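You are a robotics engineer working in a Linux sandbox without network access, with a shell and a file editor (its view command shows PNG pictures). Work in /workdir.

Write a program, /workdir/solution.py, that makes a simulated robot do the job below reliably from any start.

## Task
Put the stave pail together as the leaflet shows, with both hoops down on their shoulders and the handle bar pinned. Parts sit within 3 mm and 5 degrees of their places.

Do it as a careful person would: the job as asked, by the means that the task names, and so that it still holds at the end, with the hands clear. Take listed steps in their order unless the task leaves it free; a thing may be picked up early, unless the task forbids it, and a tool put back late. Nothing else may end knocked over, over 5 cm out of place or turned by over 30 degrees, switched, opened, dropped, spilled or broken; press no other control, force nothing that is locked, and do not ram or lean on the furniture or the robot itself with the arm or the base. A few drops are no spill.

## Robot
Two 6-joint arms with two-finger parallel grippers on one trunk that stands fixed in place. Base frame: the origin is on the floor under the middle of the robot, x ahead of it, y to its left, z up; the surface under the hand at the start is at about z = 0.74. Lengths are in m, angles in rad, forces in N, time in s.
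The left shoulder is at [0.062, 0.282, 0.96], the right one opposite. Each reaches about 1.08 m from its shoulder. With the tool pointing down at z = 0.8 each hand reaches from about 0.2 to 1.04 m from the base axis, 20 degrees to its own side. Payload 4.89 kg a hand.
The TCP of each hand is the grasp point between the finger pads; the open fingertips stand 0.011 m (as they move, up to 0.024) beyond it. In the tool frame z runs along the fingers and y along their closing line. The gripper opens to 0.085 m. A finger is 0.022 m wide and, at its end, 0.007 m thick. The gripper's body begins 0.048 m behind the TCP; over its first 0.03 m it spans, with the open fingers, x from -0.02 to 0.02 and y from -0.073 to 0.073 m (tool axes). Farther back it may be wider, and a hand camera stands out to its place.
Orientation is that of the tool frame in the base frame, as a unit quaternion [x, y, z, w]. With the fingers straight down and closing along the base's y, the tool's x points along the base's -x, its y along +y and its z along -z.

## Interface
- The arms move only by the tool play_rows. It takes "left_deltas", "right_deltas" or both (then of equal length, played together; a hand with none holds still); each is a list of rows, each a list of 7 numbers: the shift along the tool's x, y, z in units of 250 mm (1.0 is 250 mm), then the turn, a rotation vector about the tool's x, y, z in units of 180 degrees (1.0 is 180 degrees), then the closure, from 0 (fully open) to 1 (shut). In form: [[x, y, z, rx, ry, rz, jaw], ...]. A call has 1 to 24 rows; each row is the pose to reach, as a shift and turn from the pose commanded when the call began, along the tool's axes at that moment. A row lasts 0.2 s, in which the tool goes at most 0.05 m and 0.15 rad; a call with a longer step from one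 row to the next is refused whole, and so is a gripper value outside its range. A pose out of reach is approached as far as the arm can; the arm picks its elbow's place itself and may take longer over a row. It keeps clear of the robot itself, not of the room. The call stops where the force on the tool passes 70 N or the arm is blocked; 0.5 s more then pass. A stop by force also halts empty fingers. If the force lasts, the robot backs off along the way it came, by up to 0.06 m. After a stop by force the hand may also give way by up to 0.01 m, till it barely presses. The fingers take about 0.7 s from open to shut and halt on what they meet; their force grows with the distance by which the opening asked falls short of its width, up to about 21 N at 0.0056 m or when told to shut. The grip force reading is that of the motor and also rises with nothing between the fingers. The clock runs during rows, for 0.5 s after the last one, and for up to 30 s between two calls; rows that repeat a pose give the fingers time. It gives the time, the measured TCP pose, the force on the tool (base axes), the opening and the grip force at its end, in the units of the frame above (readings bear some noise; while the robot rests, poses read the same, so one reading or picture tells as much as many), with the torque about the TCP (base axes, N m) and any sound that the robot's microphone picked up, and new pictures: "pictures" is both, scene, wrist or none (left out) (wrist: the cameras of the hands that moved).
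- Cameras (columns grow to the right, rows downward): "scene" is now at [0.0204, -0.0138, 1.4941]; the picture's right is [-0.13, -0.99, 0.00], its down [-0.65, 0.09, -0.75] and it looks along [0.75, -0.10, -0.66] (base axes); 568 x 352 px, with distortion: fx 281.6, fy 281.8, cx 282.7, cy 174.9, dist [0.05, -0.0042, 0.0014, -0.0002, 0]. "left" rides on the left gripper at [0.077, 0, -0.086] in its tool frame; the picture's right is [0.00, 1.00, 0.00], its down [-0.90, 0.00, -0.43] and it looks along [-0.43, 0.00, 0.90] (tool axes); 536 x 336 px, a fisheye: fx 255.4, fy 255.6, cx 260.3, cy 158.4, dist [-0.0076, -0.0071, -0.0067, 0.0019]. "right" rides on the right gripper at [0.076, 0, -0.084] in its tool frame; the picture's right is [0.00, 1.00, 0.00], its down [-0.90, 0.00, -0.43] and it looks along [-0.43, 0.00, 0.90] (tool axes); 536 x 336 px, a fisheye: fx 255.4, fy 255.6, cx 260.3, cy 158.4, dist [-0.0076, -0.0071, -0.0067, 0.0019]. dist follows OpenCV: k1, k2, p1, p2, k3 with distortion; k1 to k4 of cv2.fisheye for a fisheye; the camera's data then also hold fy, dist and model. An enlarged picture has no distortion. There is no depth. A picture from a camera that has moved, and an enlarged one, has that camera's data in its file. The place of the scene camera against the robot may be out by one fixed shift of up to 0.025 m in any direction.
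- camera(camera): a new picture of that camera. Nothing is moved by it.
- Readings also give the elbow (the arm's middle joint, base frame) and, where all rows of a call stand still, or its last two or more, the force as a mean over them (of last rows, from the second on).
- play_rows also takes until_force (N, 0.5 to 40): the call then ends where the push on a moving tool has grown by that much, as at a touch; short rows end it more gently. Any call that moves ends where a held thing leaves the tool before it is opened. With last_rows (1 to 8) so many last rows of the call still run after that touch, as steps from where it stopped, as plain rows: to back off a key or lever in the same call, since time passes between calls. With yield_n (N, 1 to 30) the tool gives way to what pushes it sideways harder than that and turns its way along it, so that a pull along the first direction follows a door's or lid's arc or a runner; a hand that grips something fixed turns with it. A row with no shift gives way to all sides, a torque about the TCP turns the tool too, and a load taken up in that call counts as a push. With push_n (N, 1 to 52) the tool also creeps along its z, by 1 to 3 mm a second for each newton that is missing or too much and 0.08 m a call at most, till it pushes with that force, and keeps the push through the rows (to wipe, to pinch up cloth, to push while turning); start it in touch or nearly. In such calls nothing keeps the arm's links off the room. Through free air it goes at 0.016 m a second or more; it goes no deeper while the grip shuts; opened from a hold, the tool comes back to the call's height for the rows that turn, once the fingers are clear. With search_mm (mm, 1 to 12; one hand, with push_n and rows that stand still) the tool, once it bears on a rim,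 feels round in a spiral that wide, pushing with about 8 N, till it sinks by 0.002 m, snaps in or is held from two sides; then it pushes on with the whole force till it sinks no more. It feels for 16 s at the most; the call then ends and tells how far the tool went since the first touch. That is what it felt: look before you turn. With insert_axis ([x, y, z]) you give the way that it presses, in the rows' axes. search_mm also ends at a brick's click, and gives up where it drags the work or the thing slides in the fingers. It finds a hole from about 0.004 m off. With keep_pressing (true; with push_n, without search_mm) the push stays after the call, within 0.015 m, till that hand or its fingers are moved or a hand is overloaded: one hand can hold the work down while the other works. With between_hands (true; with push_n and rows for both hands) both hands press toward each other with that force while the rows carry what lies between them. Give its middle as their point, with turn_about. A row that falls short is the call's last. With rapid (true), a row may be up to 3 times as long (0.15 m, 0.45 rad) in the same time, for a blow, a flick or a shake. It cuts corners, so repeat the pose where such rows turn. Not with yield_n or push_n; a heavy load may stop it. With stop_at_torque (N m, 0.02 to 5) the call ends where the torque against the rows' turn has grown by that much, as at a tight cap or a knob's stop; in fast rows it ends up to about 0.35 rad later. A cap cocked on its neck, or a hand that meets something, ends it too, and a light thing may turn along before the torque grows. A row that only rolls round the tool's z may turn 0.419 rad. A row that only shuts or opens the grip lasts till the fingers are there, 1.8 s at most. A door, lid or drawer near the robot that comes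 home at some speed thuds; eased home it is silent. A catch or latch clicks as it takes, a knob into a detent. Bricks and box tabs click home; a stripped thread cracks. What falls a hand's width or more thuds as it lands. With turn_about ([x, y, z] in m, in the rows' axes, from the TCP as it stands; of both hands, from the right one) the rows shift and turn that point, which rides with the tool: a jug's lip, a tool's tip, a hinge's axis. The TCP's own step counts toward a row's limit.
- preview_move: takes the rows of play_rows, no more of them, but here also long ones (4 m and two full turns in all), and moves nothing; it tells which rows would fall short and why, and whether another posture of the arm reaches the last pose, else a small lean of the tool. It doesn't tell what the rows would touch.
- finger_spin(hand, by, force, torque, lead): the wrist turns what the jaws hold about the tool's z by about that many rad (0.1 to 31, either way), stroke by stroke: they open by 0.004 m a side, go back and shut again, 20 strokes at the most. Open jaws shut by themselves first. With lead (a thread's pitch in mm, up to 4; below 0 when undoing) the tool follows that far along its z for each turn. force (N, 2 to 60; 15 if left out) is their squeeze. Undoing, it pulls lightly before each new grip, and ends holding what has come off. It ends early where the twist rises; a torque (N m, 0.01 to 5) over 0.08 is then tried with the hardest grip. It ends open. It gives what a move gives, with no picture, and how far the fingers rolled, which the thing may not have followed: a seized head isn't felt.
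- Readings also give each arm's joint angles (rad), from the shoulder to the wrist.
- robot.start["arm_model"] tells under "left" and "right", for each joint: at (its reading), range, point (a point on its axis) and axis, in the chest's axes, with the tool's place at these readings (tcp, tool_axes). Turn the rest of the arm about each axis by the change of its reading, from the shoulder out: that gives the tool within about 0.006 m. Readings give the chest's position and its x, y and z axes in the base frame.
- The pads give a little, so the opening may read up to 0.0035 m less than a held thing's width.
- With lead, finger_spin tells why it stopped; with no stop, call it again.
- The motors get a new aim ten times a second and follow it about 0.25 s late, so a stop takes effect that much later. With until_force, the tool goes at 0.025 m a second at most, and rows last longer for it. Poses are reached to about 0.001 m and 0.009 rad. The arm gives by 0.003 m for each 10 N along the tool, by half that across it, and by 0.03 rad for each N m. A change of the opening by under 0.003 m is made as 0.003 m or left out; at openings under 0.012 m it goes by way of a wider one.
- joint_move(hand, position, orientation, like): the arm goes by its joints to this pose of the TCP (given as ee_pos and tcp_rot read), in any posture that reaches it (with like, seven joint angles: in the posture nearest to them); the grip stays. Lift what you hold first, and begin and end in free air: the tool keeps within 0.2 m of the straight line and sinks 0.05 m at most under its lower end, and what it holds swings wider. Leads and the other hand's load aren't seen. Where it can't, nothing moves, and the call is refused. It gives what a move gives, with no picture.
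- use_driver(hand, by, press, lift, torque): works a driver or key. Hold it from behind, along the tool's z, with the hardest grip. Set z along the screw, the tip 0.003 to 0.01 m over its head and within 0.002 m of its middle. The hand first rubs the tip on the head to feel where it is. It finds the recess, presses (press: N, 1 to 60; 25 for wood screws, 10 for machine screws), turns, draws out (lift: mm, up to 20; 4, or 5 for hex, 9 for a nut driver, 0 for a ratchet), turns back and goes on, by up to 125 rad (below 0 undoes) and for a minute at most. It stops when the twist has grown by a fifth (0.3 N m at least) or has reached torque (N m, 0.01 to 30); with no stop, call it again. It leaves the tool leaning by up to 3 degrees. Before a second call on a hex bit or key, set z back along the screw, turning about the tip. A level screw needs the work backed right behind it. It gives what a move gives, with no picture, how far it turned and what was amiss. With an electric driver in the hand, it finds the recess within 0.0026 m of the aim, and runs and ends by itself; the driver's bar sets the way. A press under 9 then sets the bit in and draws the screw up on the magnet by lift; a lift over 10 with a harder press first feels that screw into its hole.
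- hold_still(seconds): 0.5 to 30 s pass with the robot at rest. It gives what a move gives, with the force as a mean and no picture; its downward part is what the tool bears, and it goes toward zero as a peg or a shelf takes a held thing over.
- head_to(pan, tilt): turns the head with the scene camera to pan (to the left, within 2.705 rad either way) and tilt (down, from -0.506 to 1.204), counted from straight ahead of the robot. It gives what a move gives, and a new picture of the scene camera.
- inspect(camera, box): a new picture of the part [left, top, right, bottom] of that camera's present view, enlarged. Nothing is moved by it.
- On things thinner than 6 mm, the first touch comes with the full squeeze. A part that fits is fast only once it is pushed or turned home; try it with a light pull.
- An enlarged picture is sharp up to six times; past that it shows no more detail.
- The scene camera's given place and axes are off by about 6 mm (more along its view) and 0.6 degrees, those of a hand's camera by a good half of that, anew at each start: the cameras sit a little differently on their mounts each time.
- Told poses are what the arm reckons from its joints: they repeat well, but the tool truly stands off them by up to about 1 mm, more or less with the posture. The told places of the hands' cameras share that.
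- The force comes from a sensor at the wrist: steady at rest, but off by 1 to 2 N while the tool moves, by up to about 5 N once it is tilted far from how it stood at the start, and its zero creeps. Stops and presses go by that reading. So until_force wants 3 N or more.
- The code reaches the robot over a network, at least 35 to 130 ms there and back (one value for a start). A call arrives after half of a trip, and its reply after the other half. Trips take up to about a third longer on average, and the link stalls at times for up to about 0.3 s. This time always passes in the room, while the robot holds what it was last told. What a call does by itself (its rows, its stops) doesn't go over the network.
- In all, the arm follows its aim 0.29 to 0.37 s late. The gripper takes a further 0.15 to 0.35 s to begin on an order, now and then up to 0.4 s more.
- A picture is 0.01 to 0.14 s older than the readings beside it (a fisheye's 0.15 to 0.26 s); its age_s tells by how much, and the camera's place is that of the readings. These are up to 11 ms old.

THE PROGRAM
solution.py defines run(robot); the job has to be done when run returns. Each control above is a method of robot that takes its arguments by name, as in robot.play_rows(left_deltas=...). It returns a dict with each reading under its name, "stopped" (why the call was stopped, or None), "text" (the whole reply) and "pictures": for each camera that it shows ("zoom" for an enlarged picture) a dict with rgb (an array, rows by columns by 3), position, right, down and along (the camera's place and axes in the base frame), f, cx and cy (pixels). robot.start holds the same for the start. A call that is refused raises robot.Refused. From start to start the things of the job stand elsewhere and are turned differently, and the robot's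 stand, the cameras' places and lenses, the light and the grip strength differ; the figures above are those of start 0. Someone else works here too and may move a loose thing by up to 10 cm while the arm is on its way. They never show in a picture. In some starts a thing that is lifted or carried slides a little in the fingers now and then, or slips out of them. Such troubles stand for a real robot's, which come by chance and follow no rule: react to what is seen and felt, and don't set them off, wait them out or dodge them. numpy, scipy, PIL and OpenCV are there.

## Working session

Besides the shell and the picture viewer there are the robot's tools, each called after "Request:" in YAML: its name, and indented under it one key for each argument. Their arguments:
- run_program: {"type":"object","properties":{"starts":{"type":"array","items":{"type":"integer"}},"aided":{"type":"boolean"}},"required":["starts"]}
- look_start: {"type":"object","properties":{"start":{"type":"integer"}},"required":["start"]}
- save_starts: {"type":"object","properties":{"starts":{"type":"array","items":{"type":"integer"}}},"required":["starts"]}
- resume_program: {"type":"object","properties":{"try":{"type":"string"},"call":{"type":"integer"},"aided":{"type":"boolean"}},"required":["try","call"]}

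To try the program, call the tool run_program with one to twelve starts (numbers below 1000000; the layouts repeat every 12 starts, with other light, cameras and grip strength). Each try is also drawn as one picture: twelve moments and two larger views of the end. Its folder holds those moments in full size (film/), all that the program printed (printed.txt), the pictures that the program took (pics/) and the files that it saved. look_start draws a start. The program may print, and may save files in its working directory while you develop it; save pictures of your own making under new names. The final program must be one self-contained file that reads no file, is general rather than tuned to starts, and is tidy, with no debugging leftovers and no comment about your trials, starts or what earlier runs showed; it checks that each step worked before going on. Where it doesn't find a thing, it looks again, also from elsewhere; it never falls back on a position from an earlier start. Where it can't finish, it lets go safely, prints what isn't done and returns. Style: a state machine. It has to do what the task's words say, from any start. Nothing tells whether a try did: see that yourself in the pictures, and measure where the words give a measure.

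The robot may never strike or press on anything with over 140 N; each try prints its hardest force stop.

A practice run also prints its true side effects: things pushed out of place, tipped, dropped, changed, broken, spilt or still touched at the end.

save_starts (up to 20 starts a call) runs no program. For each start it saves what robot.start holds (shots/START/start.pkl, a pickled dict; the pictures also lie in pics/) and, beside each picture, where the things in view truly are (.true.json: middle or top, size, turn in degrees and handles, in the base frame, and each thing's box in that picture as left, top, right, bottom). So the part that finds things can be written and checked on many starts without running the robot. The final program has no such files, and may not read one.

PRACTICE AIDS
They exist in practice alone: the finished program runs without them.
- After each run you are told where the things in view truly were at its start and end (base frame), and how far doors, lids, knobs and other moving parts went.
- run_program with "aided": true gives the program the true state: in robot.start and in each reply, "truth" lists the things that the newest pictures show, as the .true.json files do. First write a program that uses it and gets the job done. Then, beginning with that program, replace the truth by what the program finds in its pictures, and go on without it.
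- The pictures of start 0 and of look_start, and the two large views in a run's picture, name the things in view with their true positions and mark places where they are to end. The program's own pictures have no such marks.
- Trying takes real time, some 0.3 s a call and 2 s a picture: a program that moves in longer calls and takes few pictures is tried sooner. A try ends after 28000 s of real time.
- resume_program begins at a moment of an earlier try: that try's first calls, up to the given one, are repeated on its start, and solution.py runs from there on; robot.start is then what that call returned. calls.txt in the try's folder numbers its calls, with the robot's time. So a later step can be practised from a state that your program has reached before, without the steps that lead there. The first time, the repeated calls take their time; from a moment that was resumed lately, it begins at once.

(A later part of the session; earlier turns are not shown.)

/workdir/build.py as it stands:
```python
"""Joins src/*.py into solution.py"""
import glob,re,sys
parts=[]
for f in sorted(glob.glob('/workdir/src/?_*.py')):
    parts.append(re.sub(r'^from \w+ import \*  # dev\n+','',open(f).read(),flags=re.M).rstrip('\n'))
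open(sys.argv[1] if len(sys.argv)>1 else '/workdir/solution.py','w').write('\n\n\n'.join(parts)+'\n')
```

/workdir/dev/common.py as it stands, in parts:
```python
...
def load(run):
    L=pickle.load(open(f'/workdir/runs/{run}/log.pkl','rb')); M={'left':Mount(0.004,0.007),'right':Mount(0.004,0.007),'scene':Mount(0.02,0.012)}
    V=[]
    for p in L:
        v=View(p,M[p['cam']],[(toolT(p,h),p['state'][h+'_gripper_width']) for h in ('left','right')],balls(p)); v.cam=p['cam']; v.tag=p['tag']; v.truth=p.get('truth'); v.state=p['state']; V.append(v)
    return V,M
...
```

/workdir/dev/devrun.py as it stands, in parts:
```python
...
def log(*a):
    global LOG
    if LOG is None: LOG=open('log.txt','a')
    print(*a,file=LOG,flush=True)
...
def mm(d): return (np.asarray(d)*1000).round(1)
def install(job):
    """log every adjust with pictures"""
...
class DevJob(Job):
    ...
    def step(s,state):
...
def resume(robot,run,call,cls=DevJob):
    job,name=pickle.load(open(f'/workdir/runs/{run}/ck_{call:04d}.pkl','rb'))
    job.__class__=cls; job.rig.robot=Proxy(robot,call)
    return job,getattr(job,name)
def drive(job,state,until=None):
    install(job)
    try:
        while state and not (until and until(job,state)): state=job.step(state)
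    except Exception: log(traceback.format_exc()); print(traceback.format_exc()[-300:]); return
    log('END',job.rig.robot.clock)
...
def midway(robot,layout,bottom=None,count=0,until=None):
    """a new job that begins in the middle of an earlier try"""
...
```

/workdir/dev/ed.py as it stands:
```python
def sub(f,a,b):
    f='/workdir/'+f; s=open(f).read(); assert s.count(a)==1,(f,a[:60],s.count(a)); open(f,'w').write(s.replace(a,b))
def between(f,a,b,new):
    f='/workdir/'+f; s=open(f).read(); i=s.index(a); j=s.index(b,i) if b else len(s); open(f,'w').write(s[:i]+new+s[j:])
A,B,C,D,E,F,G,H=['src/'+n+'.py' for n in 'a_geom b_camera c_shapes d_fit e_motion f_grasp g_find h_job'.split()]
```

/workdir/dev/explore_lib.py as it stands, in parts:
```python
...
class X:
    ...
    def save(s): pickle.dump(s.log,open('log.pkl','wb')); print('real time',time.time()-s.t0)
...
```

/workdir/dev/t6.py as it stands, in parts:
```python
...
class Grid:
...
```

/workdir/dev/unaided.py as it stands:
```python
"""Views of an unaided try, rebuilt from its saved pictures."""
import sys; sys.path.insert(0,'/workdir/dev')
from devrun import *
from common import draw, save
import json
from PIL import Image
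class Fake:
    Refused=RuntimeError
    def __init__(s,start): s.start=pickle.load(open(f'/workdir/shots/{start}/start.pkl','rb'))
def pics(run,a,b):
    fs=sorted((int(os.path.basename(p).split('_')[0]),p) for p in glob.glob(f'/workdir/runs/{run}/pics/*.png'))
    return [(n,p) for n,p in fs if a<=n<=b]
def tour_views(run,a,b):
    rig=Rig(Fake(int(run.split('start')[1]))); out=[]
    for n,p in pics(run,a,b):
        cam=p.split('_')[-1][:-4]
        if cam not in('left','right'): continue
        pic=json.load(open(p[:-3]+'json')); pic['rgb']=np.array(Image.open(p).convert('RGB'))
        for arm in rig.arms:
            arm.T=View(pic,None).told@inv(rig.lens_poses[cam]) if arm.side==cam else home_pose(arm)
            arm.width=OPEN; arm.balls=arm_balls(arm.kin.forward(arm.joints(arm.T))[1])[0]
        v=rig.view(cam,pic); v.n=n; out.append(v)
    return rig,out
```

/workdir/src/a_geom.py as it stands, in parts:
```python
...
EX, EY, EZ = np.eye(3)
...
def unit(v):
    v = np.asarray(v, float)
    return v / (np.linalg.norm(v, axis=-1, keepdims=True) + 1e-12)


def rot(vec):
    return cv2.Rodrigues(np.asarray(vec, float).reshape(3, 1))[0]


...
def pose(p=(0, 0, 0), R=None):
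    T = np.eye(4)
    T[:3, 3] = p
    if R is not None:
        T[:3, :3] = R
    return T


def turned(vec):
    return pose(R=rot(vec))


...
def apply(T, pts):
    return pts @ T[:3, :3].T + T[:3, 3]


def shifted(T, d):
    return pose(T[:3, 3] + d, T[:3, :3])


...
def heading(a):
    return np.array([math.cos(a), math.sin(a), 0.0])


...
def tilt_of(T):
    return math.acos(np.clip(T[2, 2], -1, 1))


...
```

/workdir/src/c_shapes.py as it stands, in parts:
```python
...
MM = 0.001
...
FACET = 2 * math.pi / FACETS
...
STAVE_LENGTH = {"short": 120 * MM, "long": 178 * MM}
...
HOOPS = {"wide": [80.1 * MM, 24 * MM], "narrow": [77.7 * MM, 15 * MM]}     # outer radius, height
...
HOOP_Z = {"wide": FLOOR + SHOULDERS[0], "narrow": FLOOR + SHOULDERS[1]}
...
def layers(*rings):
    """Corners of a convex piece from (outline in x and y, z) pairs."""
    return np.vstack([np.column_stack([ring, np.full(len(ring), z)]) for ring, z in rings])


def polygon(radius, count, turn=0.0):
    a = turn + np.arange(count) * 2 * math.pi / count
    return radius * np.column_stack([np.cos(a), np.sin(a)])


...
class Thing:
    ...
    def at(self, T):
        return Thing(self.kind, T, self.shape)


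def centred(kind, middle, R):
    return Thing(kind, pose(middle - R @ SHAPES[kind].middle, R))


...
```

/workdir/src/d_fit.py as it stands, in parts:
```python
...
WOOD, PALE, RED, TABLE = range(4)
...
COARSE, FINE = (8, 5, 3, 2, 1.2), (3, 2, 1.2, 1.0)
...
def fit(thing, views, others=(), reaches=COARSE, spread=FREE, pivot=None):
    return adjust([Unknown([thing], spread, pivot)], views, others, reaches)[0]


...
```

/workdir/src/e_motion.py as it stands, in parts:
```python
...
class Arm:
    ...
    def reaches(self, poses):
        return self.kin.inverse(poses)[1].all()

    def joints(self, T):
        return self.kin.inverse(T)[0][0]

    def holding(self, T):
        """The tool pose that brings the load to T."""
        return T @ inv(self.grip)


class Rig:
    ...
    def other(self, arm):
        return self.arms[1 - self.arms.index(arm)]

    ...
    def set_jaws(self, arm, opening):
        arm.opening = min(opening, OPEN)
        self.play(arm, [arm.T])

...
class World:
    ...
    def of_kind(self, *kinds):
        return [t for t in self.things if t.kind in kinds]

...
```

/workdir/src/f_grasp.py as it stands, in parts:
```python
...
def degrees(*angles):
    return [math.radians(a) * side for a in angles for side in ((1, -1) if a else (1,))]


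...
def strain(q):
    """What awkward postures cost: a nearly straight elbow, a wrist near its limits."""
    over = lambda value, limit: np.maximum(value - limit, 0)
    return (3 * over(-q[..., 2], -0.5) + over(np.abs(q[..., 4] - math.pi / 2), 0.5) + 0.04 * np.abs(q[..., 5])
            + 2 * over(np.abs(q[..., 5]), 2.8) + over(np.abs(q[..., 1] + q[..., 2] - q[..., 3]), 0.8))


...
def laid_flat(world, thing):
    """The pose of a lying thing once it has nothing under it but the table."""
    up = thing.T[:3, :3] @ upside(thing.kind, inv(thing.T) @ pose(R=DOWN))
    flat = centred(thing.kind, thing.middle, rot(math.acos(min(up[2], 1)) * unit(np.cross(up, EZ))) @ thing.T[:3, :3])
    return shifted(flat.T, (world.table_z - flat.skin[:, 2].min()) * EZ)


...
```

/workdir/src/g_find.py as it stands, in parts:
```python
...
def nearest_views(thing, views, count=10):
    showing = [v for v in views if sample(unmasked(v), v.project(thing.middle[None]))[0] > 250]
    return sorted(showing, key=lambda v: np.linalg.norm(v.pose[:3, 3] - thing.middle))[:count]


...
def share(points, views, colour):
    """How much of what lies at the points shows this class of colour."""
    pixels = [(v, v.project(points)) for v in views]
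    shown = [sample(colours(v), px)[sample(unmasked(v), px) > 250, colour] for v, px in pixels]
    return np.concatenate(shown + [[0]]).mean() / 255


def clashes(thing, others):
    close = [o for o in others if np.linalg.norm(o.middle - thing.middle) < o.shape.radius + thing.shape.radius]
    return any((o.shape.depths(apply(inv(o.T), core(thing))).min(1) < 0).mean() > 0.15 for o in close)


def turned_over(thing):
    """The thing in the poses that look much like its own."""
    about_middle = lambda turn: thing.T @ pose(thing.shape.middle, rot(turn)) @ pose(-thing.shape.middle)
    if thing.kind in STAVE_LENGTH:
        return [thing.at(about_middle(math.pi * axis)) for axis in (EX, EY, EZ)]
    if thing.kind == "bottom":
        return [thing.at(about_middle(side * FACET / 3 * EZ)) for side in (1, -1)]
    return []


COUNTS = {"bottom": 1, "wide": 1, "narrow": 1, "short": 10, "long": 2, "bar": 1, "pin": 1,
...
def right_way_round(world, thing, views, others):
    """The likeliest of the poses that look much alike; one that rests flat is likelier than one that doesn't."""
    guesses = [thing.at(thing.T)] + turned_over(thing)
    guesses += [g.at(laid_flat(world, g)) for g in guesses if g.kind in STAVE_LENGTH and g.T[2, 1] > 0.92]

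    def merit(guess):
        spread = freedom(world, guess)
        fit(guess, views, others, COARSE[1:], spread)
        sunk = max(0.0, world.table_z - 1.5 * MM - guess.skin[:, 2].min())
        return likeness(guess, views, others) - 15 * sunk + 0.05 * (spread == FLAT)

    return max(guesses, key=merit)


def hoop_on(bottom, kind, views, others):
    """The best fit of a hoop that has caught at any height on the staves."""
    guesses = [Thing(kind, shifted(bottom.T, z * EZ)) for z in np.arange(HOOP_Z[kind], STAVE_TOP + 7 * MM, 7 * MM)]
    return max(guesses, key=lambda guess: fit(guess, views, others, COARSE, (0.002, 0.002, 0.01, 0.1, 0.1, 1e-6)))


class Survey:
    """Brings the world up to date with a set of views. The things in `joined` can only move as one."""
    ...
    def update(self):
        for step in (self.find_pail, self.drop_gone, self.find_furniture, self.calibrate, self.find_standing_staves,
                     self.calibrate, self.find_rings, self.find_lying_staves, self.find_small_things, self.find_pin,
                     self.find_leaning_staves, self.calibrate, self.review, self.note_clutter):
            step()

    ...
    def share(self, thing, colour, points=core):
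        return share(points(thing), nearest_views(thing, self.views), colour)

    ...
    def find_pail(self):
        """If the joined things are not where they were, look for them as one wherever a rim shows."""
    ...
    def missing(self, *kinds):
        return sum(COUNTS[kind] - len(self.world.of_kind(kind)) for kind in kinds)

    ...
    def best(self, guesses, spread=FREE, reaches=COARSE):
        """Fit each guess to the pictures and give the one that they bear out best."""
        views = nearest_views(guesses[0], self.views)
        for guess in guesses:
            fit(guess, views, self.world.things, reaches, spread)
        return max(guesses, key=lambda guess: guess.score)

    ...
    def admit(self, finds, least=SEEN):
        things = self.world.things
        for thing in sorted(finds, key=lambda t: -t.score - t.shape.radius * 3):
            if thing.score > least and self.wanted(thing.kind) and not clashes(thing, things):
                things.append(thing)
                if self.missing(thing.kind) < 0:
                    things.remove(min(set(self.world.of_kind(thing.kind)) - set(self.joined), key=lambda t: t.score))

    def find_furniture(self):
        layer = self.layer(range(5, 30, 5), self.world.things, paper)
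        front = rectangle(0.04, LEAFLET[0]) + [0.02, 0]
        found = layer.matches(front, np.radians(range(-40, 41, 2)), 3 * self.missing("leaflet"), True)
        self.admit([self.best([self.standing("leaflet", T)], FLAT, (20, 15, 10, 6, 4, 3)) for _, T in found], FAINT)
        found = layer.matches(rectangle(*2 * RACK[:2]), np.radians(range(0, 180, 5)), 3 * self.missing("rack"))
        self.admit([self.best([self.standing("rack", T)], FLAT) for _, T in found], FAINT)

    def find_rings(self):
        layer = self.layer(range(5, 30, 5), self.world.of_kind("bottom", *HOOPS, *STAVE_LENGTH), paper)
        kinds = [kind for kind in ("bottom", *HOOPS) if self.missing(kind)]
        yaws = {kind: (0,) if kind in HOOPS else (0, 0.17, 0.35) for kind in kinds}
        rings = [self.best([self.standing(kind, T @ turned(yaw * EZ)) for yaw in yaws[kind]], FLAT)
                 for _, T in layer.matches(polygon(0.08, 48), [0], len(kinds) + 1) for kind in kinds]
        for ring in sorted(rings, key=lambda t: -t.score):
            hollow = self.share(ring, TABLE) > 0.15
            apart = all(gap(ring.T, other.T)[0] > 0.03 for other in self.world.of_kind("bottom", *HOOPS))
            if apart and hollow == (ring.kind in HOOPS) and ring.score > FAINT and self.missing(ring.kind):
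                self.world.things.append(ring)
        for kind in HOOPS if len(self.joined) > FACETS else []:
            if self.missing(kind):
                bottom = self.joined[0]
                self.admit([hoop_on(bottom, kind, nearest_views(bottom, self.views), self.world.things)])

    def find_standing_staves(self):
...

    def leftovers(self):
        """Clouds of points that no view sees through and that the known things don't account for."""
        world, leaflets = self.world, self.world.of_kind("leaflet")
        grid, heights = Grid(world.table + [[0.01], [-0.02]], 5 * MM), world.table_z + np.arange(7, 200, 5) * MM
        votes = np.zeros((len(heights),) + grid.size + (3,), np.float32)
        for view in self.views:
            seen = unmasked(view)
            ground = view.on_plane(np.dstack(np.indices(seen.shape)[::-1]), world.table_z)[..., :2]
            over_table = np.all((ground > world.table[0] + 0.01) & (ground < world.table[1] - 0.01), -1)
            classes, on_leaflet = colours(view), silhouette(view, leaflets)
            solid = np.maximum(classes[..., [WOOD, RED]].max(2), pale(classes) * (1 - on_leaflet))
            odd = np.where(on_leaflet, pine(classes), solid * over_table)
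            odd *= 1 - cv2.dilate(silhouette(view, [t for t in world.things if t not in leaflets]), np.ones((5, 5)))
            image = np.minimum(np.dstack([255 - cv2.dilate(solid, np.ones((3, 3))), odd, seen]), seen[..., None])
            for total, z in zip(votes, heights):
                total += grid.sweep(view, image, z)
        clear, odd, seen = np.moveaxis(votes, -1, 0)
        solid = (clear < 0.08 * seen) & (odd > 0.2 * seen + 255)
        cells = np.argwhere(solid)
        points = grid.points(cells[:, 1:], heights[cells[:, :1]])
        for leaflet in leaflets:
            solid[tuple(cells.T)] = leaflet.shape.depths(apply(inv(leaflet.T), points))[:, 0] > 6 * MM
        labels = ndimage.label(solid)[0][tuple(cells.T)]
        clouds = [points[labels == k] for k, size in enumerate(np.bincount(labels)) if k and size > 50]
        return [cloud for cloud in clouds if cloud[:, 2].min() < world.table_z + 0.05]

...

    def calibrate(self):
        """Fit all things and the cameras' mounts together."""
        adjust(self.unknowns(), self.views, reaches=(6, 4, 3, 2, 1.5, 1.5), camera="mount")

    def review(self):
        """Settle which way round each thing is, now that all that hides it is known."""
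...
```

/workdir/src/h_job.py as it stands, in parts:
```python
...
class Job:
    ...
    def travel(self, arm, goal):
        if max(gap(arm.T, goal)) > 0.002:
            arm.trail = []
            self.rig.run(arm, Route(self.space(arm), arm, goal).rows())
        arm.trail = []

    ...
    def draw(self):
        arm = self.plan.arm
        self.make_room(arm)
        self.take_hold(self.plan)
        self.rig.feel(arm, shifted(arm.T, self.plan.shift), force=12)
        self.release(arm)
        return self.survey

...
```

```bash
cd /workdir; cat > /tmp/e1.py <<'E'
import sys; sys.path.insert(0,'/workdir/dev')
from ed import *
sub(G,'''        return [thing.at(about_middle(side * FACET / 3 * EZ)) for side in (1, -1)]
''','''        return [thing.at(about_middle(side * FACET / 3 * EZ)) for side in (1, -1)]
    if thing.kind in HOOPS:
        return [thing.at(shifted(about_middle(0.1 * heading(a)), 8 * MM * EZ)) for a in degrees(0, 120)]
''')
sub(G,'''    guesses += [g.at(laid_flat(world, g)) for g in guesses if g.kind in STAVE_LENGTH and g.T[2, 1] > 0.92]
''','''    guesses += [g.at(laid_flat(world, g)) for g in guesses if g.kind in STAVE_LENGTH and g.T[2, 1] > 0.92]
    if thing.kind in HOOPS and 0.99 < abs(thing.T[2, 2]) < 1:
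        guesses.append(thing.at(laid_flat(world, thing)))
''')
between(G,'    def leftovers(self):','        for view in self.views:','''    def votes(self):
        """For points over the table: how many views see through them, see something unknown there, and see them."""
        world, leaflets = self.world, self.world.of_kind("leaflet")
        grid, heights = Grid(world.table + [[0.01], [-0.02]], 5 * MM), world.table_z + np.arange(7, 200, 5) * MM
        votes = np.zeros((len(heights),) + grid.size + (3,), np.float32)
''')
sub(G,'''        clear, odd, seen = np.moveaxis(votes, -1, 0)
        solid = (clear < 0.08 * seen) & (odd > 0.2 * seen + 255)
        cells = np.argwhere(solid)
        points = grid.points(cells[:, 1:], heights[cells[:, :1]])
        for leaflet in leaflets:
''','''        return grid, heights, np.moveaxis(votes, -1, 0) / 255

    def leftovers(self):
        """Clouds of points that no view sees through and that the known things don't account for."""
        grid, heights, (clear, odd, seen) = self.votes()
        solid = (clear < 0.08 * seen) & (odd > 0.2 * seen + 1)
        cells = np.argwhere(solid)
        points = grid.points(cells[:, 1:], heights[cells[:, :1]])
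        for leaflet in self.world.of_kind("leaflet"):
''')
sub(G,'if cloud[:, 2].min() < world.table_z + 0.05]','if cloud[:, 2].min() < self.world.table_z + 0.05]')
E
python /tmp/e1.py; cat > dev/t62.py <<'E'
from unaided import *
w,views,J=pickle.load(open('/workdir/dev/s121.pkl','rb'))
s=Survey(w,views,J); s.review()
h=w.of_kind('narrow')[0]; print(h.middle,tilt_of(h.T),h.score)
w.things.remove(h)
grid,heights,(clear,odd,seen)=s.votes()
m=(odd-clear)/(seen+1)
ims=[np.clip((m[k]+1)*127,0,255).astype(np.uint8)[::-1,::-1] for k in (0,1,2,3,4,6)]
im=np.vstack([np.hstack(ims[:3]),np.hstack(ims[3:])]); cv2.imwrite('/workdir/v/a.png',cv2.resize(im,None,fx=2,fy=2,interpolation=cv2.INTER_NEAREST)); print(m.shape)
E
cd dev; python t62.py
```

```text
[ 0.7644 -0.2566  0.7566] 0.1368856571935878 0.47413130439055395
(39, 136, 256)
```

View /workdir/v/a.png

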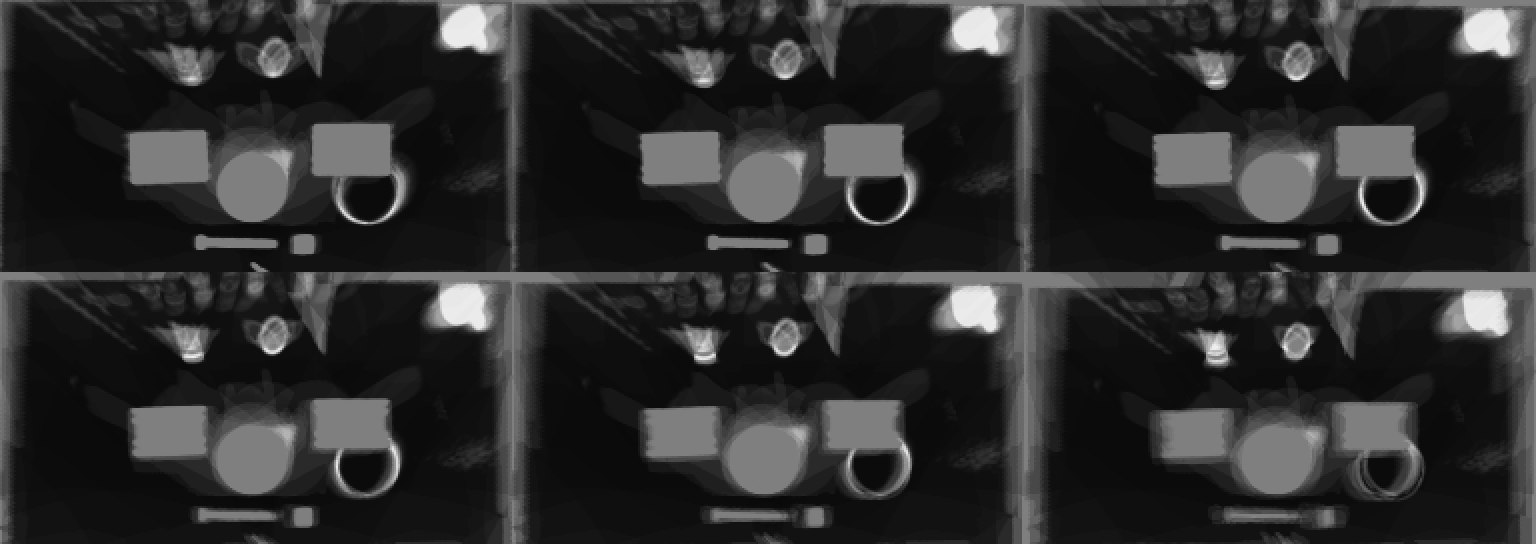

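```bash
cd /workdir; cat > /tmp/e2.py <<'E'
import sys; sys.path.insert(0,'/workdir/dev')
from ed import *
sub(G,'''    def calibrate(self):
''','''    def find_leaning_hoops(self):
        """A hoop that has fallen may lean on or hang from something, so it is looked for at all tilts."""
        kinds = [kind for kind in HOOPS if self.missing(kind)]
        if not kinds:
            return
        grid, heights, (clear, odd, seen) = self.votes()
        unknown = (odd - clear) / (seen + 1)
        unknown -= np.maximum(ndimage.uniform_filter(unknown, 7), 0)
        reach, circle, peaks = 16, layers((polygon(HOOPS["narrow"][0], 24), 0)), []
        padded = np.pad(unknown, reach, constant_values=-1)
        for tilt in np.radians(range(9, 90, 9)):
            for a in np.arange(0, 2 * math.pi, 0.16 / math.sin(tilt)):
                R = rot(tilt * heading(a))
                corners = reach + np.round(circle @ R.T / grid.step).astype(int)[:, [2, 0, 1]]
                merit = sum(padded[tuple(map(slice, corner, corner + unknown.shape))] for corner in corners)
                z, *cell = np.unravel_index(merit.argmax(), merit.shape)
                peaks.append((merit.max(), grid.points(cell, heights[z]), R))
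        for _, middle, R in sorted(peaks, key=lambda peak: -peak[0])[:4]:
            hoop = self.best([centred(kind, middle, R) for kind in kinds], reaches=(14, 10) + COARSE)
            if all(np.linalg.norm(hoop.middle - other.middle) > 0.015 for other in self.world.of_kind(*HOOPS)):
                self.admit([hoop])

    def calibrate(self):
''')
sub(G,'''                     self.find_leaning_staves, self.calibrate, self.review, self.note_clutter):''',
'''                     self.find_leaning_hoops, self.find_leaning_staves, self.calibrate, self.review, self.note_clutter):''')
E
python /tmp/e2.py; cat > dev/t62.py <<'E'
from unaided import *
w,views,J=pickle.load(open('/workdir/dev/s121.pkl','rb'))
s=Survey(w,views,J)
h=w.of_kind('narrow')[0]
w.things.remove(h); t=time.time()
s.find_leaning_hoops(); print(time.time()-t)
h=w.of_kind('narrow')[0]; print(h.middle,tilt_of(h.T),h.score)
E
cd dev; python t62.py; awk 'length>120' ../src/*.py
```

```text
3.9652395248413086
[ 0.7644 -0.2566  0.7566] 0.13707783226817216 0.7173409406020579
```

```bash
cd /workdir; cat > dev/drophoop.py <<'E'
import sys
sys.path.insert(0,'/workdir/dev')
from devrun import *
def patch(job):
    job.catches=0; job.world.drags=getattr(job.world,'drags',[])
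    for t in job.world.things: t.misses=[]
def drop(job,off,z):
    """test state: let the held hoop fall from a place beside the pail's axis"""
    arm=job.arm; h=arm.load; best=None
    for k in range(24):
        T=pose(job.pail.bottom.T[:3,3]+[off[0],off[1],z],rot(k*math.pi/12*EZ)); G=arm.holding(T)
        if G[2,2]>0: T=T@turned(math.pi*EX); G=arm.holding(T)
        if arm.reaches(G):
            c=strain(arm.joints(G))
            if best is None or c<best[0]: best=(c,G)
    job.travel(arm,best[1]); job.rig.set_jaws(arm,0.05); arm.trail=[]
    job.rig.robot.hold_still(seconds=2); job.rig.robot.camera(camera='scene')
    log('DROPPED',off,[(t['name'],t['centre'],t['tilt']) for t in job.rig.robot.truth if 'hoop' in t['name']])
    job.world.things.remove(h); arm.load=None
def scenes(robot,run,call,drops,stop=True):
    job,state=resume(robot,run,call); patch(job); job.most=6; job.verbose=False
    for off,z in drops:
        drop(job,off,z); job.setbacks=0; job.ntr=0
        drive(job,job.survey,lambda j,s:s==j.carry or s==j.choose and 'narrow' in j.pail.parts)
        if not job.arm.load: return
E
cat > solution.py <<'E'
import sys
sys.path.insert(0,'/workdir/dev')
from drophoop import *
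def run(robot): scenes(robot,'037_start62',406,[((-0.13,0.0),0.21),((-0.075,0.0),0.21),((0.0,-0.08),0.21),((-0.1,-0.1),0.21),((-0.03,0.02),0.21)])
E
```

```text
(no output)
```

Request:
resume_program:
  try: "037_start62"
  call: 406
  aided: true

```text
refused: try: one of 059_start104, 059_start103, 059_start100, 059_start102, 060_start106, 060_start107, 060_start110, 060_start111, 061_start115, 061_start121, 061_start120, 061_start114
```

```bash
cd /workdir; python - <<'E'
import pickle
for l in (10,6,7,0,2,3):
    t=pickle.load(open(f'dev/truth{l}.pkl','rb'))
    t=t if isinstance(t,list) else list(t.values())
    print(l,[(x['name'],x['centre'],x.get('yaw')) for x in t if isinstance(x,dict) and 'bottom' in x['name']])
E
cat >> dev/drophoop.py <<'E'
def scenes2(robot,layout,bottom,count,drops):
    import devrun
    keep=devrun.drive; got=[]
    devrun.drive=lambda job,state,until=None: got.append(job)
    midway(robot,layout,bottom,count); devrun.drive=keep; job=got[0]; job.most=6; job.verbose=False
    install(job); state=job.survey
    def go(state):
        try:
            while state and state!=job.carry and len(job.pail.parts)<=count: state=job.step(state)
        except Exception: log(traceback.format_exc()); return False
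        return state==job.carry
    if not go(state): return
    for off,z in drops:
        drop(job,off,z); job.setbacks=0; job.ntr=0
        if not go(job.survey): return
    log('END')
E
```

```text
10 [('pail bottom', [0.689, 0.017, 0.754], -92.0)]
6 [('pail bottom', [0.661, 0.043, 0.754], 12.0)]
7 [('pail bottom', [0.813, 0.014, 0.754], -41.0)]
0 [('pail bottom', [0.66, 0.02, 0.754], -90.0)]
2 [('pail bottom', [0.681, 0.1, 0.754], 79.0)]
3 [('pail bottom', [0.76, 0.07, 0.754], -90.0)]
```

```bash
cd /workdir; cat > solution.py <<'E'
import sys
sys.path.insert(0,'/workdir/dev')
from drophoop import *
def run(robot): scenes2(robot,10,(0.689,0.017,-2),13,[((-0.13,0.0),0.21),((-0.075,0.0),0.21),((0.0,-0.08),0.21),((-0.1,-0.1),0.21),((-0.03,0.02),0.21)])
E
```

```text
(no output)
```

Request:
resume_program:
  try: "060_start106"
  call: 385
  aided: true

```text
start 106: the program ran to its end; ended at 1356 s after 452 calls; force stops 0; side effects: pail hoop high on the floor; picture: runs/063_start106/film.png
truly, at the start (base frame, m): pail bottom middle [0.689, 0.017, 0.754], turned -92.0 degrees; short stave middle [0.515, -0.171, 0.8], turned 173.0 degrees; short stave middle [0.846, -0.074, 0.8], turned 134.0 degrees; short stave middle [0.626, -0.144, 0.8], turned -139.0 degrees; long stave middle [0.891, -0.195, 0.755], turned -139.0 degrees; short stave middle [0.878, -0.003, 0.8], turned -44.0 degrees; short stave middle [0.831, -0.351, 0.8], turned -1.0 degrees; short stave middle [0.908, 0.351, 0.8], turned 24.0 degrees; short stave middle [0.858, 0.421, 0.8], turned 76.0 degrees; short stave middle [0.883, 0.294, 0.8], turned -20.0 degrees; long stave middle [0.874, 0.073, 0.829], turned 54.0 degrees; short stave middle [0.875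, 0.186, 0.8], turned -102.0 degrees; short stave middle [0.813, 0.122, 0.8], turned 8.0 degrees; wide hoop middle [0.579, 0.304, 0.752], turned -4.0 degrees; narrow hoop middle [0.578, -0.296, 0.747], turned 176.0 degrees; handle bar middle [0.527, 0.04, 0.747], turned -112.0 degrees
truly, at the end (base frame, m): pail bottom middle [0.689, 0.017, 0.754], turned -92.0 degrees; short stave middle [0.728, 0.078, 0.814], turned 147.0 degrees; short stave middle [0.656, 0.081, 0.814], turned -152.0 degrees; short stave middle [0.753, 0.051, 0.814], turned 117.0 degrees; long stave middle [0.693, 0.089, 0.843], turned 177.0 degrees; short stave middle [0.618, 0.021, 0.814], turned -92.0 degrees; short stave middle [0.723, -0.046, 0.814], turned 28.0 degrees; short stave middle [0.75, -0.021, 0.814], turned 58.0 degrees; short stave middle [0.625, -0.015, 0.814], turned -62.0 degrees; short stave middle [0.651, -0.043, 0.814], turned -32.0 degrees; long stave middle [0.686, -0.055, 0.843], turned -1.0 degrees; short stave middle [0.629, 0.056, 0.814], turned -122.0 degrees; short stave middle [0.761, 0.014, 0.814], turned 88.0 degrees; wide hoop middle [0.689, 0.017, 0.808], turned -66.0 degrees; narrow hoop middle [0.233, 0.019, 0.051], turned -152.0 degrees; handle bar middle [0.527, 0.04, 0.747], turned -112.0 degrees
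choose: no short stave is found
```

```bash
cd /workdir; python build.py; cut -c1-260 runs/063_start106/log.txt
```

```text
True
[4] t=544 cpu=0 survey 
   found {'bottom': [0.83], 'wide': [0.63], 'narrow': [0.85], 'short': [0.2, 0.57, 0.43, 0.61, 0.36, 0.46, 0.52, 0.49, 0.59, 0.58], 'long': [0.86, 0.62], 'bar': [0.65], 'pin': [0.0], 'rack': [0.78, 0.66], 'block': [0.56], 'leaflet': [0.18]} 1871 [0, 6, 7, 8, 9
[69] t=662 cpu=33 clear_site 
[69] t=662 cpu=33 inspect 
   stray {0: 0.5, 6: 0.6, 7: 0.5, 8: 0.5, 9: 0.7, 10: 0.8, 11: 1.4, 1: 0.6, 2: 0.5, 3: 0.3, 4: 0.3, 5: 0.5, 'wide': 0.2} min score (0.37, 38, '9') {'wide': 0.72}
   truth [('pail', [0.689, 0.017, 0.754], 0), ('long', [0.693, 0.089, 0.843], 0), ('long', [0.686, -0.055, 0.843], 0), ('wide', [0.69, 0.017, 0.808], 0)]
[72] t=662 cpu=35 choose 
[72] t=662 cpu=37 pick right narrow [ 0.577 -0.298  0.746] final=True cost=0.8 along=[ 0. -0. -1.] closing=[ 0.26  0.97 -0.  ] z=30 open=22 park=False
   closed 80 2.8 [-0.2 -0.1  0.2]
DROPPED (-0.13, 0.0) [('wide hoop', [0.689, 0.017, 0.808], 0), ('narrow hoop', [0.596, 0.016, 0.815], 67)]
[88] t=687 cpu=38 survey 
   found {'bottom': [0.61], 'wide': [0.73], 'narrow': [0.51], 'short': [0.32, 0.57, 0.54, 0.78, 0.43, 0.39, 0.47, 0.47], 'long': [0.88, 0.63], 'bar': [0.81], 'pin': [0.0], 'rack': [0.76, 0.65], 'block': [0.71], 'leaflet': [0.22]} 2028 [0, 6, 7, 8, 9, 10, 11, 1
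   OFF [('short', [0.617, 0.02, 0.814], 1, 43), ('short', [0.626, -0.016, 0.814], 0, 36), ('short', [0.631, 0.055, 0.814], 2, 6)]
[211] t=924 cpu=125 clear_site 
[211] t=924 cpu=126 pick left narrow [0.595 0.016 0.812] final=True cost=1.3 along=[-0.  0. -1.] closing=[0.26 0.97 0.  ] z=30 open=22 park=True
   closed 219 3.2 [ 1.4 -3.1  3.7]
[223] t=938 cpu=127 park 
[232] t=953 cpu=128 clear_site 
[232] t=953 cpu=128 choose 
!! TROUBLE [232] choose: no short stave is found [22.8, 85.2]
   OFF [('short', [0.617, 0.02, 0.814], 1, 43), ('short', [0.626, -0.016, 0.814], 0, 36), ('short', [0.631, 0.055, 0.814], 2, 6)]
[232] t=953 cpu=128 recover 
[232] t=953 cpu=128 survey 
   found {'bottom': [0.8], 'wide': [0.75], 'narrow': [0.63], 'short': [0.31, 0.64, 0.6, 0.73, 0.41, 0.43, 0.6, 0.45, 0.42, 0.7], 'long': [0.89, 0.61], 'bar': [0.8], 'pin': [0.0], 'rack': [0.75, 0.66], 'block': [0.74], 'leaflet': [0.24]} 1871 [0, 6, 7, 8, 9, 10
   OFF [('short', [0.631, 0.055, 0.814], 2, 6)]
[297] t=1074 cpu=165 clear_site 
[297] t=1074 cpu=165 inspect 
   stray {0: 0.6, 6: 0.7, 7: 0.6, 8: 0.7, 9: 0.9, 10: 1.0, 11: 1.4, 1: 0.6, 2: 2.5, 3: 0.8, 4: 0.5, 5: 0.9, 'wide': 0.5} min score (0.43, 37, '9') {'wide': 0.73}
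   truth [('pail', [0.689, 0.017, 0.754], 0), ('long', [0.693, 0.089, 0.843], 0), ('long', [0.686, -0.055, 0.843], 0), ('wide', [0.689, 0.017, 0.808], 0)]
[300] t=1074 cpu=167 straighten slot 2
   closed 308 10.4 [-0.3 -0.2  0.6]
[311] t=1094 cpu=168 inspect 
   stray {0: 0.5, 6: 0.4, 7: 1.2, 8: 1.1, 9: 1.2, 10: 1.1, 11: 0.1, 1: 0.2, 2: 0.3, 3: 0.6, 4: 0.4, 5: 0.7, 'wide': 0.6} min score (0.29, 54, '7') {'wide': 0.77}
   truth [('pail', [0.689, 0.017, 0.754], 0), ('long', [0.693, 0.089, 0.843], 0), ('long', [0.686, -0.055, 0.843], 0), ('wide', [0.688, 0.018, 0.808], 0)]
[314] t=1094 cpu=169 choose 
[314] t=1094 cpu=171 pick left narrow [0.592 0.467 0.747] final=True cost=0.8 along=[-0.  0. -1.] closing=[0.26 0.97 0.  ] z=30 open=22 park=False
   closed 322 3.2 [ 0.2 -0.1  0.7]
   SOUND 327 ['heard: thud']
DROPPED (-0.075, 0.0) [('wide hoop', [0.689, 0.017, 0.808], 0), ('narrow hoop', [0.233, 0.02, 0.051], 12)]
[329] t=1120 cpu=172 survey 
   found {'bottom': [0.79], 'wide': [0.75], 'narrow': [0.21], 'short': [0.28, 0.67, 0.49, 0.81, 0.31, 0.6, 0.64, 0.48, 0.48, 0.64], 'long': [0.84, 0.65], 'bar': [0.81], 'pin': [0.0], 'rack': [0.76, 0.67], 'block': [0.75], 'leaflet': [0.23]} 2028 [0, 6, 7, 8, 9
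```

```bash
cd /workdir; ls runs/063_start106/survey*; cat > dev/t63.py <<'E'
from unaided import *
w,views,J=pickle.load(open(sys.argv[1],'rb'))
s=Survey(w,views,J)
for n in 'find_pail drop_gone find_furniture calibrate find_standing_staves calibrate find_rings find_lying_staves find_small_things find_pin find_leaning_hoops find_leaning_staves calibrate review note_clutter'.split():
    t=time.time(); getattr(s,n)(); print(n,round(time.time()-t,1),len([t for t in J if t in w.things]),[(t.kind,mm(t.middle).round().astype(int).tolist(),round(float(t.score),2),round(t.visible)) for t in w.things if t not in J and t.kind not in('rack','block','bar')])
print(len(w.clutter))
ims=[draw(v,w.things) for v in views[:12]]
save(np.vstack([np.hstack(ims[k:k+3]) for k in range(0,12,3)]))
E
cd dev; python t63.py $(ls ../runs/063_start106/survey* | tail -1)
```

```text
runs/063_start106/survey_0064.pkl
runs/063_start106/survey_0148.pkl
runs/063_start106/survey_0206.pkl
runs/063_start106/survey_0292.pkl
runs/063_start106/survey_0389.pkl
runs/063_start106/survey_0447.pkl
find_pail 1.0 14 [('leaflet', [1030, 6, 870], 0.74, 2080), ('pin', [811, 30, 747], 0.86, 1318)]
drop_gone 6.0 14 [('leaflet', [1030, 6, 870], 0.69, 1029), ('pin', [811, 30, 747], 0.88, 633)]
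find_furniture 2.4 14 [('leaflet', [1030, 6, 870], 0.69, 1029), ('pin', [811, 30, 747], 0.88, 633)]
calibrate 5.2 14 [('leaflet', [1030, 6, 870], 0.74, 4061), ('pin', [811, 30, 747], 0.85, 2403)]
find_standing_staves 1.3 14 [('leaflet', [1030, 6, 870], 0.74, 4061), ('pin', [811, 30, 747], 0.85, 2403)]
calibrate 5.2 14 [('leaflet', [1030, 6, 870], 0.74, 4061), ('pin', [811, 30, 747], 0.85, 2403)]
find_rings 1.1 14 [('leaflet', [1030, 6, 870], 0.74, 4061), ('pin', [811, 30, 747], 0.85, 2403), ('narrow', [688, 18, 847], 0.52, 337)]
find_lying_staves 5.0 14 [('leaflet', [1030, 6, 870], 0.74, 4061), ('pin', [811, 30, 747], 0.85, 2403), ('narrow', [688, 18, 847], 0.52, 337)]
find_small_things 1.9 14 [('leaflet', [1030, 6, 870], 0.74, 4061), ('pin', [811, 30, 747], 0.85, 2403), ('narrow', [688, 18, 847], 0.52, 337)]
find_pin 1.1 14 [('leaflet', [1030, 6, 870], 0.74, 4061), ('pin', [811, 30, 747], 0.85, 2403), ('narrow', [688, 18, 847], 0.52, 337)]
find_leaning_hoops 0.0 14 [('leaflet', [1030, 6, 870], 0.74, 4061), ('pin', [811, 30, 747], 0.85, 2403), ('narrow', [688, 18, 847], 0.52, 337)]
find_leaning_staves 0.0 14 [('leaflet', [1030, 6, 870], 0.74, 4061), ('pin', [811, 30, 747], 0.85, 2403), ('narrow', [688, 18, 847], 0.52, 337)]
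calibrate 6.0 14 [('leaflet', [1030, 6, 870], 0.74, 4061), ('pin', [811, 30, 747], 0.85, 2403), ('narrow', [688, 19, 843], 0.34, 2095)]
review 5.0 14 [('leaflet', [1031, 6, 870], 0.75, 4059), ('pin', [811, 30, 747], 0.86, 2405), ('narrow', [690, 18, 845], 0.34, 2121)]
note_clutter 2.2 14 [('leaflet', [1031, 6, 870], 0.75, 4059), ('pin', [811, 30, 747], 0.86, 2405), ('narrow', [690, 18, 845], 0.34, 2121)]
2031
```

```bash
cd /workdir; cat > /tmp/e3.py <<'E'
import sys; sys.path.insert(0,'/workdir/dev')
from ed import *
sub(G,'''def clashes(thing, others):''','''def bare(hoop, views):
    """How much pale wood shows where the hoop's wall would face a camera."""
    radius, height = HOOPS[hoop.kind]
    wall = apply(hoop.T, layers((polygon(radius, 36), height / 2)))
    facing = [wall[(unit(wall - hoop.middle) * unit(v.pose[:3, 3] - wall)).sum(1) > 0.3] for v in views]
    return np.mean([share(points, [v], PALE) for points, v in zip(facing, views) if len(points)] or [0])


def clashes(thing, others):''')
E
python /tmp/e3.py; cat > dev/t64.py <<'E'
from unaided import *
import glob
for f in sorted(glob.glob('/workdir/runs/0[3-6]*/survey_*.pkl')):
    try: w,views,J=pickle.load(open(f,'rb'))
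    except Exception as e: continue
    if len(J)<13: continue
    b=J[0]; vs=nearest_views(b,views); out=[]
    for k in HOOPS:
        h=Thing(k,shifted(b.T,HOOP_Z[k]*EZ)); out.append((k,any(t.kind==k for t in J),round(float(bare(h,vs)),2)))
    print(f[14:],out)
E
cd dev; python t64.py
```

```text
030_start28/survey_0759.pkl [('wide', True, 0.31), ('narrow', True, 0.3)]
037_start62/survey_0536.pkl [('wide', True, 0.43), ('narrow', True, 0.38)]
041_start75/survey_0054.pkl [('wide', True, 0.76), ('narrow', True, 0.66)]
042_start75/survey_0054.pkl [('wide', True, 0.74), ('narrow', True, 0.66)]
058_start98/survey_0064.pkl [('wide', True, 0.72), ('narrow', True, 0.68)]
063_start106/survey_0064.pkl [('wide', True, 0.37), ('narrow', False, 0.89)]
063_start106/survey_0148.pkl [('wide', True, 0.22), ('narrow', False, 0.86)]
063_start106/survey_0206.pkl [('wide', True, 0.0), ('narrow', False, 0.0)]
063_start106/survey_0389.pkl [('wide', True, 0.3), ('narrow', False, 0.89)]
063_start106/survey_0447.pkl [('wide', True, 0.0), ('narrow', False, 0.0)]
```

```bash
cd /workdir; cat > dev/t64.py <<'E'
from unaided import *
import glob
for f in sorted(glob.glob('/workdir/runs/0[3-6]*/survey_*.pkl'))+['/workdir/dev/s121.pkl']:
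    try: w,views,J=pickle.load(open(f,'rb'))
    except Exception as e: continue
    if len(J)<13: continue
    s=Survey(w,views,J); s.find_pail(); s.calibrate()
    b=J[0]; vs=nearest_views(b,views); out=[]
    for k in HOOPS:
        oth=[t for t in w.things if t.kind!=k]
        h=hoop_on(b,k,vs,oth); a=h.score; c=fit(h,views,oth,FINE,(0.002, 0.002, 0.01, 0.1, 0.1, 1e-6))
        out.append((k,any(t.kind==k for t in J),round(h.middle[2],3),round(float(a),2),round(float(c),2),round(float(bare(h,vs)),2),round(float(bare(h,views)),2)))
    print(f[14:],len(views),out,flush=True)
E
cd dev; python t64.py
```

```text
030_start28/survey_0759.pkl 21 [('wide', True, np.float64(0.808), 0.53, 0.57, 0.29, 0.33), ('narrow', True, np.float64(0.851), 0.51, 0.54, 0.17, 0.12)]
037_start62/survey_0536.pkl 26 [('wide', True, np.float64(0.808), 0.51, 0.54, 0.44, 0.46), ('narrow', True, np.float64(0.851), 0.46, 0.49, 0.15, 0.18)]
041_start75/survey_0054.pkl 21 [('wide', True, np.float64(0.807), 0.64, 0.66, 0.49, 0.49), ('narrow', True, np.float64(0.851), 0.59, 0.6, 0.23, 0.18)]
042_start75/survey_0054.pkl 21 [('wide', True, np.float64(0.807), 0.62, 0.64, 0.52, 0.49), ('narrow', True, np.float64(0.851), 0.58, 0.59, 0.25, 0.18)]
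058_start98/survey_0064.pkl 26 [('wide', True, np.float64(0.807), 0.57, 0.57, 0.35, 0.42), ('narrow', True, np.float64(0.85), 0.53, 0.55, 0.15, 0.19)]
063_start106/survey_0064.pkl 26 [('wide', True, np.float64(0.807), 0.57, 0.6, 0.3, 0.26), ('narrow', False, np.float64(0.852), 0.34, 0.33, 0.86, 0.83)]
063_start106/survey_0148.pkl 26 [('wide', True, np.float64(0.808), 0.52, 0.59, 0.23, 0.18), ('narrow', False, np.float64(0.85), 0.37, 0.33, 0.84, 0.79)]
063_start106/survey_0206.pkl 52 [('wide', True, np.float64(0.808), 0.54, 0.6, 0.0, 0.18), ('narrow', False, np.float64(0.847), 0.38, 0.3, 0.83, 0.8)]
063_start106/survey_0389.pkl 26 [('wide', True, np.float64(0.808), 0.53, 0.64, 0.33, 0.27), ('narrow', False, np.float64(0.852), 0.38, 0.3, 0.89, 0.75)]
063_start106/survey_0447.pkl 52 [('wide', True, np.float64(0.808), 0.59, 0.61, 0.0, 0.25), ('narrow', False, np.float64(0.844), 0.52, 0.34, 0.75, 0.84)]
121.pkl 13 [('wide', True, np.float64(0.808), 0.57, 0.59, 0.2, 0.21), ('narrow', False, np.float64(0.859), 0.33, 0.31, 0.9, 0.72)]
```

```bash
cd /workdir; cat > /tmp/e4.py <<'E'
import sys; sys.path.insert(0,'/workdir/dev')
from ed import *
sub(G,'''                self.admit([hoop_on(bottom, kind, nearest_views(bottom, self.views), self.world.things)])
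''','''                self.admit_hoop(hoop_on(bottom, kind, nearest_views(bottom, self.views), self.world.things))
''')
sub(G,'''            hoop = self.best([centred(kind, middle, R) for kind in kinds], reaches=(14, 10) + COARSE)
            if all(np.linalg.norm(hoop.middle - other.middle) > 0.015 for other in self.world.of_kind(*HOOPS)):
                self.admit([hoop])
''','''            self.admit_hoop(self.best([centred(kind, middle, R) for kind in kinds], reaches=(14, 10) + COARSE))
''')
sub(G,'''    def find_furniture(self):''','''    def admit_hoop(self, hoop):
        """The other hoop and the staves' shoulders have much the same edges, and must not pass for it."""
        apart = all(np.linalg.norm(hoop.middle - other.middle) > 0.012 for other in self.world.of_kind(*HOOPS))
        if apart and self.missing(hoop.kind) and bare(hoop, self.views) < 0.6:
            self.admit([hoop])

    def find_furniture(self):''')
E
python /tmp/e4.py; cd dev; for n in 0148 0389 0447; do python t63.py ../runs/063_start106/survey_$n.pkl | tail -6 | cut -c1-250; done
```

```text
find_leaning_hoops 3.2 11 [('leaflet', [1030, 6, 870], 0.72, 2076), ('pin', [811, 30, 747], 0.84, 1320), ('narrow', [595, 16, 813], 0.78, 1002)]
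find_leaning_staves 2.6 11 [('leaflet', [1030, 6, 870], 0.72, 2076), ('pin', [811, 30, 747], 0.84, 1320), ('narrow', [595, 16, 813], 0.78, 1002)]
calibrate 2.4 11 [('leaflet', [1030, 6, 870], 0.72, 2076), ('pin', [811, 30, 747], 0.84, 1320), ('narrow', [595, 16, 813], 0.77, 1914)]
review 2.4 11 [('leaflet', [1030, 6, 870], 0.73, 2080), ('pin', [811, 30, 747], 0.86, 1320), ('narrow', [595, 16, 813], 0.81, 1914)]
note_clutter 1.1 11 [('leaflet', [1030, 6, 870], 0.73, 2080), ('pin', [811, 30, 747], 0.86, 1320), ('narrow', [595, 16, 813], 0.81, 1914)]
1884
find_leaning_hoops 3.1 14 [('leaflet', [1030, 6, 870], 0.73, 2077), ('pin', [811, 30, 747], 0.85, 1317)]
find_leaning_staves 0.0 14 [('leaflet', [1030, 6, 870], 0.73, 2077), ('pin', [811, 30, 747], 0.85, 1317)]
calibrate 2.7 14 [('leaflet', [1030, 6, 870], 0.73, 2077), ('pin', [811, 30, 747], 0.85, 1317)]
review 2.1 14 [('leaflet', [1030, 6, 870], 0.74, 2080), ('pin', [811, 30, 747], 0.86, 1318)]
note_clutter 1.1 14 [('leaflet', [1030, 6, 870], 0.74, 2080), ('pin', [811, 30, 747], 0.86, 1318)]
1862
find_leaning_hoops 4.0 14 [('leaflet', [1030, 6, 870], 0.74, 4061), ('pin', [811, 30, 747], 0.85, 2403)]
find_leaning_staves 0.0 14 [('leaflet', [1030, 6, 870], 0.74, 4061), ('pin', [811, 30, 747], 0.85, 2403)]
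calibrate 5.3 14 [('leaflet', [1030, 6, 870], 0.74, 4061), ('pin', [811, 30, 747], 0.85, 2403)]
review 4.3 14 [('leaflet', [1031, 6, 870], 0.75, 4059), ('pin', [811, 30, 747], 0.86, 2405)]
note_clutter 2.1 14 [('leaflet', [1031, 6, 870], 0.75, 4059), ('pin', [811, 30, 747], 0.86, 2405)]
2033
```

```bash
cd /workdir; ls runs/063_start106/ck* | xargs -n1 basename | tr '\n' ' '; sed -n 452,472p runs/063_start106/calls.txt | tr '\n' ';'; cat >> dev/drophoop.py <<'E'
def scenes3(robot,run,call,drops,count=13):
    job,state=resume(robot,run,call); job.most=6; job.verbose=False; install(job)
    def go(state):
        try:
            while state and state!=job.carry and not(state==job.choose and len(job.pail.parts)>count): state=job.step(state)
        except Exception: log(traceback.format_exc()); return False
        return state==job.carry
    if not go(state): return
    for off,z in drops:
        drop(job,off,z); job.setbacks=0; job.ntr=0
        if not go(job.survey): return
    log('END')
E
cat > solution.py <<'E'
import sys
sys.path.insert(0,'/workdir/dev')
from drophoop import *
def run(robot): scenes3(robot,'063_start106',72,[((0.0,-0.08),0.21),((-0.1,-0.1),0.21),((-0.03,0.02),0.21),((0.05,0.07),0.21)])
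E
```

```text
ck_0004.pkl ck_0069.pkl ck_0072.pkl ck_0088.pkl ck_0211.pkl ck_0223.pkl ck_0232.pkl ck_0297.pkl ck_0300.pkl ck_0311.pkl ck_0314.pkl ck_0329.pkl 452 662.7 s inspect;453 662.8 s inspect;454 662.9 s inspect;455 663.5 s inspect;456 663.5 s inspect;457 663.6 s inspect;458 668.6 s play_rows;459 671.4 s play_rows;460 671.5 s inspect;461 671.6 s inspect;462 671.7 s inspect;463 673.3 s play_rows;464 675.2 s play_rows;465 676.9 s play_rows;466 678.2 s play_rows;467 678.3 s inspect;468 678.4 s inspect;469 678.5 s inspect;470 683.0 s play_rows;471 684.7 s play_rows;472 687.3 s hold_still;
```

Request:
resume_program:
  try: "063_start106"
  call: 457
  aided: true

```text
start 106: the program ran to its end; ended at 2259 s after 893 calls; force stops 0; side effects: none; picture: runs/064_start106/film.png
truly, at the start (base frame, m): pail bottom middle [0.689, 0.017, 0.754], turned -92.0 degrees; short stave middle [0.515, -0.171, 0.8], turned 173.0 degrees; short stave middle [0.846, -0.074, 0.8], turned 134.0 degrees; short stave middle [0.626, -0.144, 0.8], turned -139.0 degrees; long stave middle [0.891, -0.195, 0.755], turned -139.0 degrees; short stave middle [0.878, -0.003, 0.8], turned -44.0 degrees; short stave middle [0.831, -0.351, 0.8], turned -1.0 degrees; short stave middle [0.908, 0.351, 0.8], turned 24.0 degrees; short stave middle [0.858, 0.421, 0.8], turned 76.0 degrees; short stave middle [0.883, 0.294, 0.8], turned -20.0 degrees; long stave middle [0.874, 0.073, 0.829], turned 54.0 degrees; short stave middle [0.875, 0.186, 0.8], turned -102.0 degrees; short stave middle [0.813, 0.122, 0.8], turned 8.0 degrees; wide hoop middle [0.579, 0.304, 0.752], turned -4.0 degrees; narrow hoop middle [0.578, -0.296, 0.747], turned 176.0 degrees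; handle bar middle [0.527, 0.04, 0.747], turned -112.0 degrees
truly, at the end (base frame, m): pail bottom middle [0.684, 0.018, 0.754], turned -96.0 degrees; short stave middle [0.727, 0.076, 0.814], turned 144.0 degrees; short stave middle [0.655, 0.084, 0.814], turned -156.0 degrees; short stave middle [0.75, 0.047, 0.814], turned 114.0 degrees; long stave middle [0.691, 0.089, 0.843], turned 174.0 degrees; short stave middle [0.613, 0.026, 0.814], turned -97.0 degrees; short stave middle [0.714, -0.048, 0.814], turned 24.0 degrees; short stave middle [0.742, -0.025, 0.814], turned 54.0 degrees; short stave middle [0.618, -0.011, 0.814], turned -66.0 degrees; short stave middle [0.642, -0.04, 0.814], turned -36.0 degrees; long stave middle [0.677, -0.054, 0.843], turned -6.0 degrees; short stave middle [0.626, 0.06, 0.814], turned -126.0 degrees; short stave middle [0.756, 0.01, 0.814], turned 84.0 degrees; wide hoop middle [0.685, 0.018, 0.808], turned -69.0 degrees; narrow hoop middle [0.589, -0.406, 0.747], turned 104.0 degrees; handle bar middle [0.527, 0.04, 0.747], turned -112.0 degrees
choose: no short stave is found
choose: no short stave is found
choose: no short stave is found
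choose: no short stave is found
choose: no short stave is found
choose: no short stave is found
```

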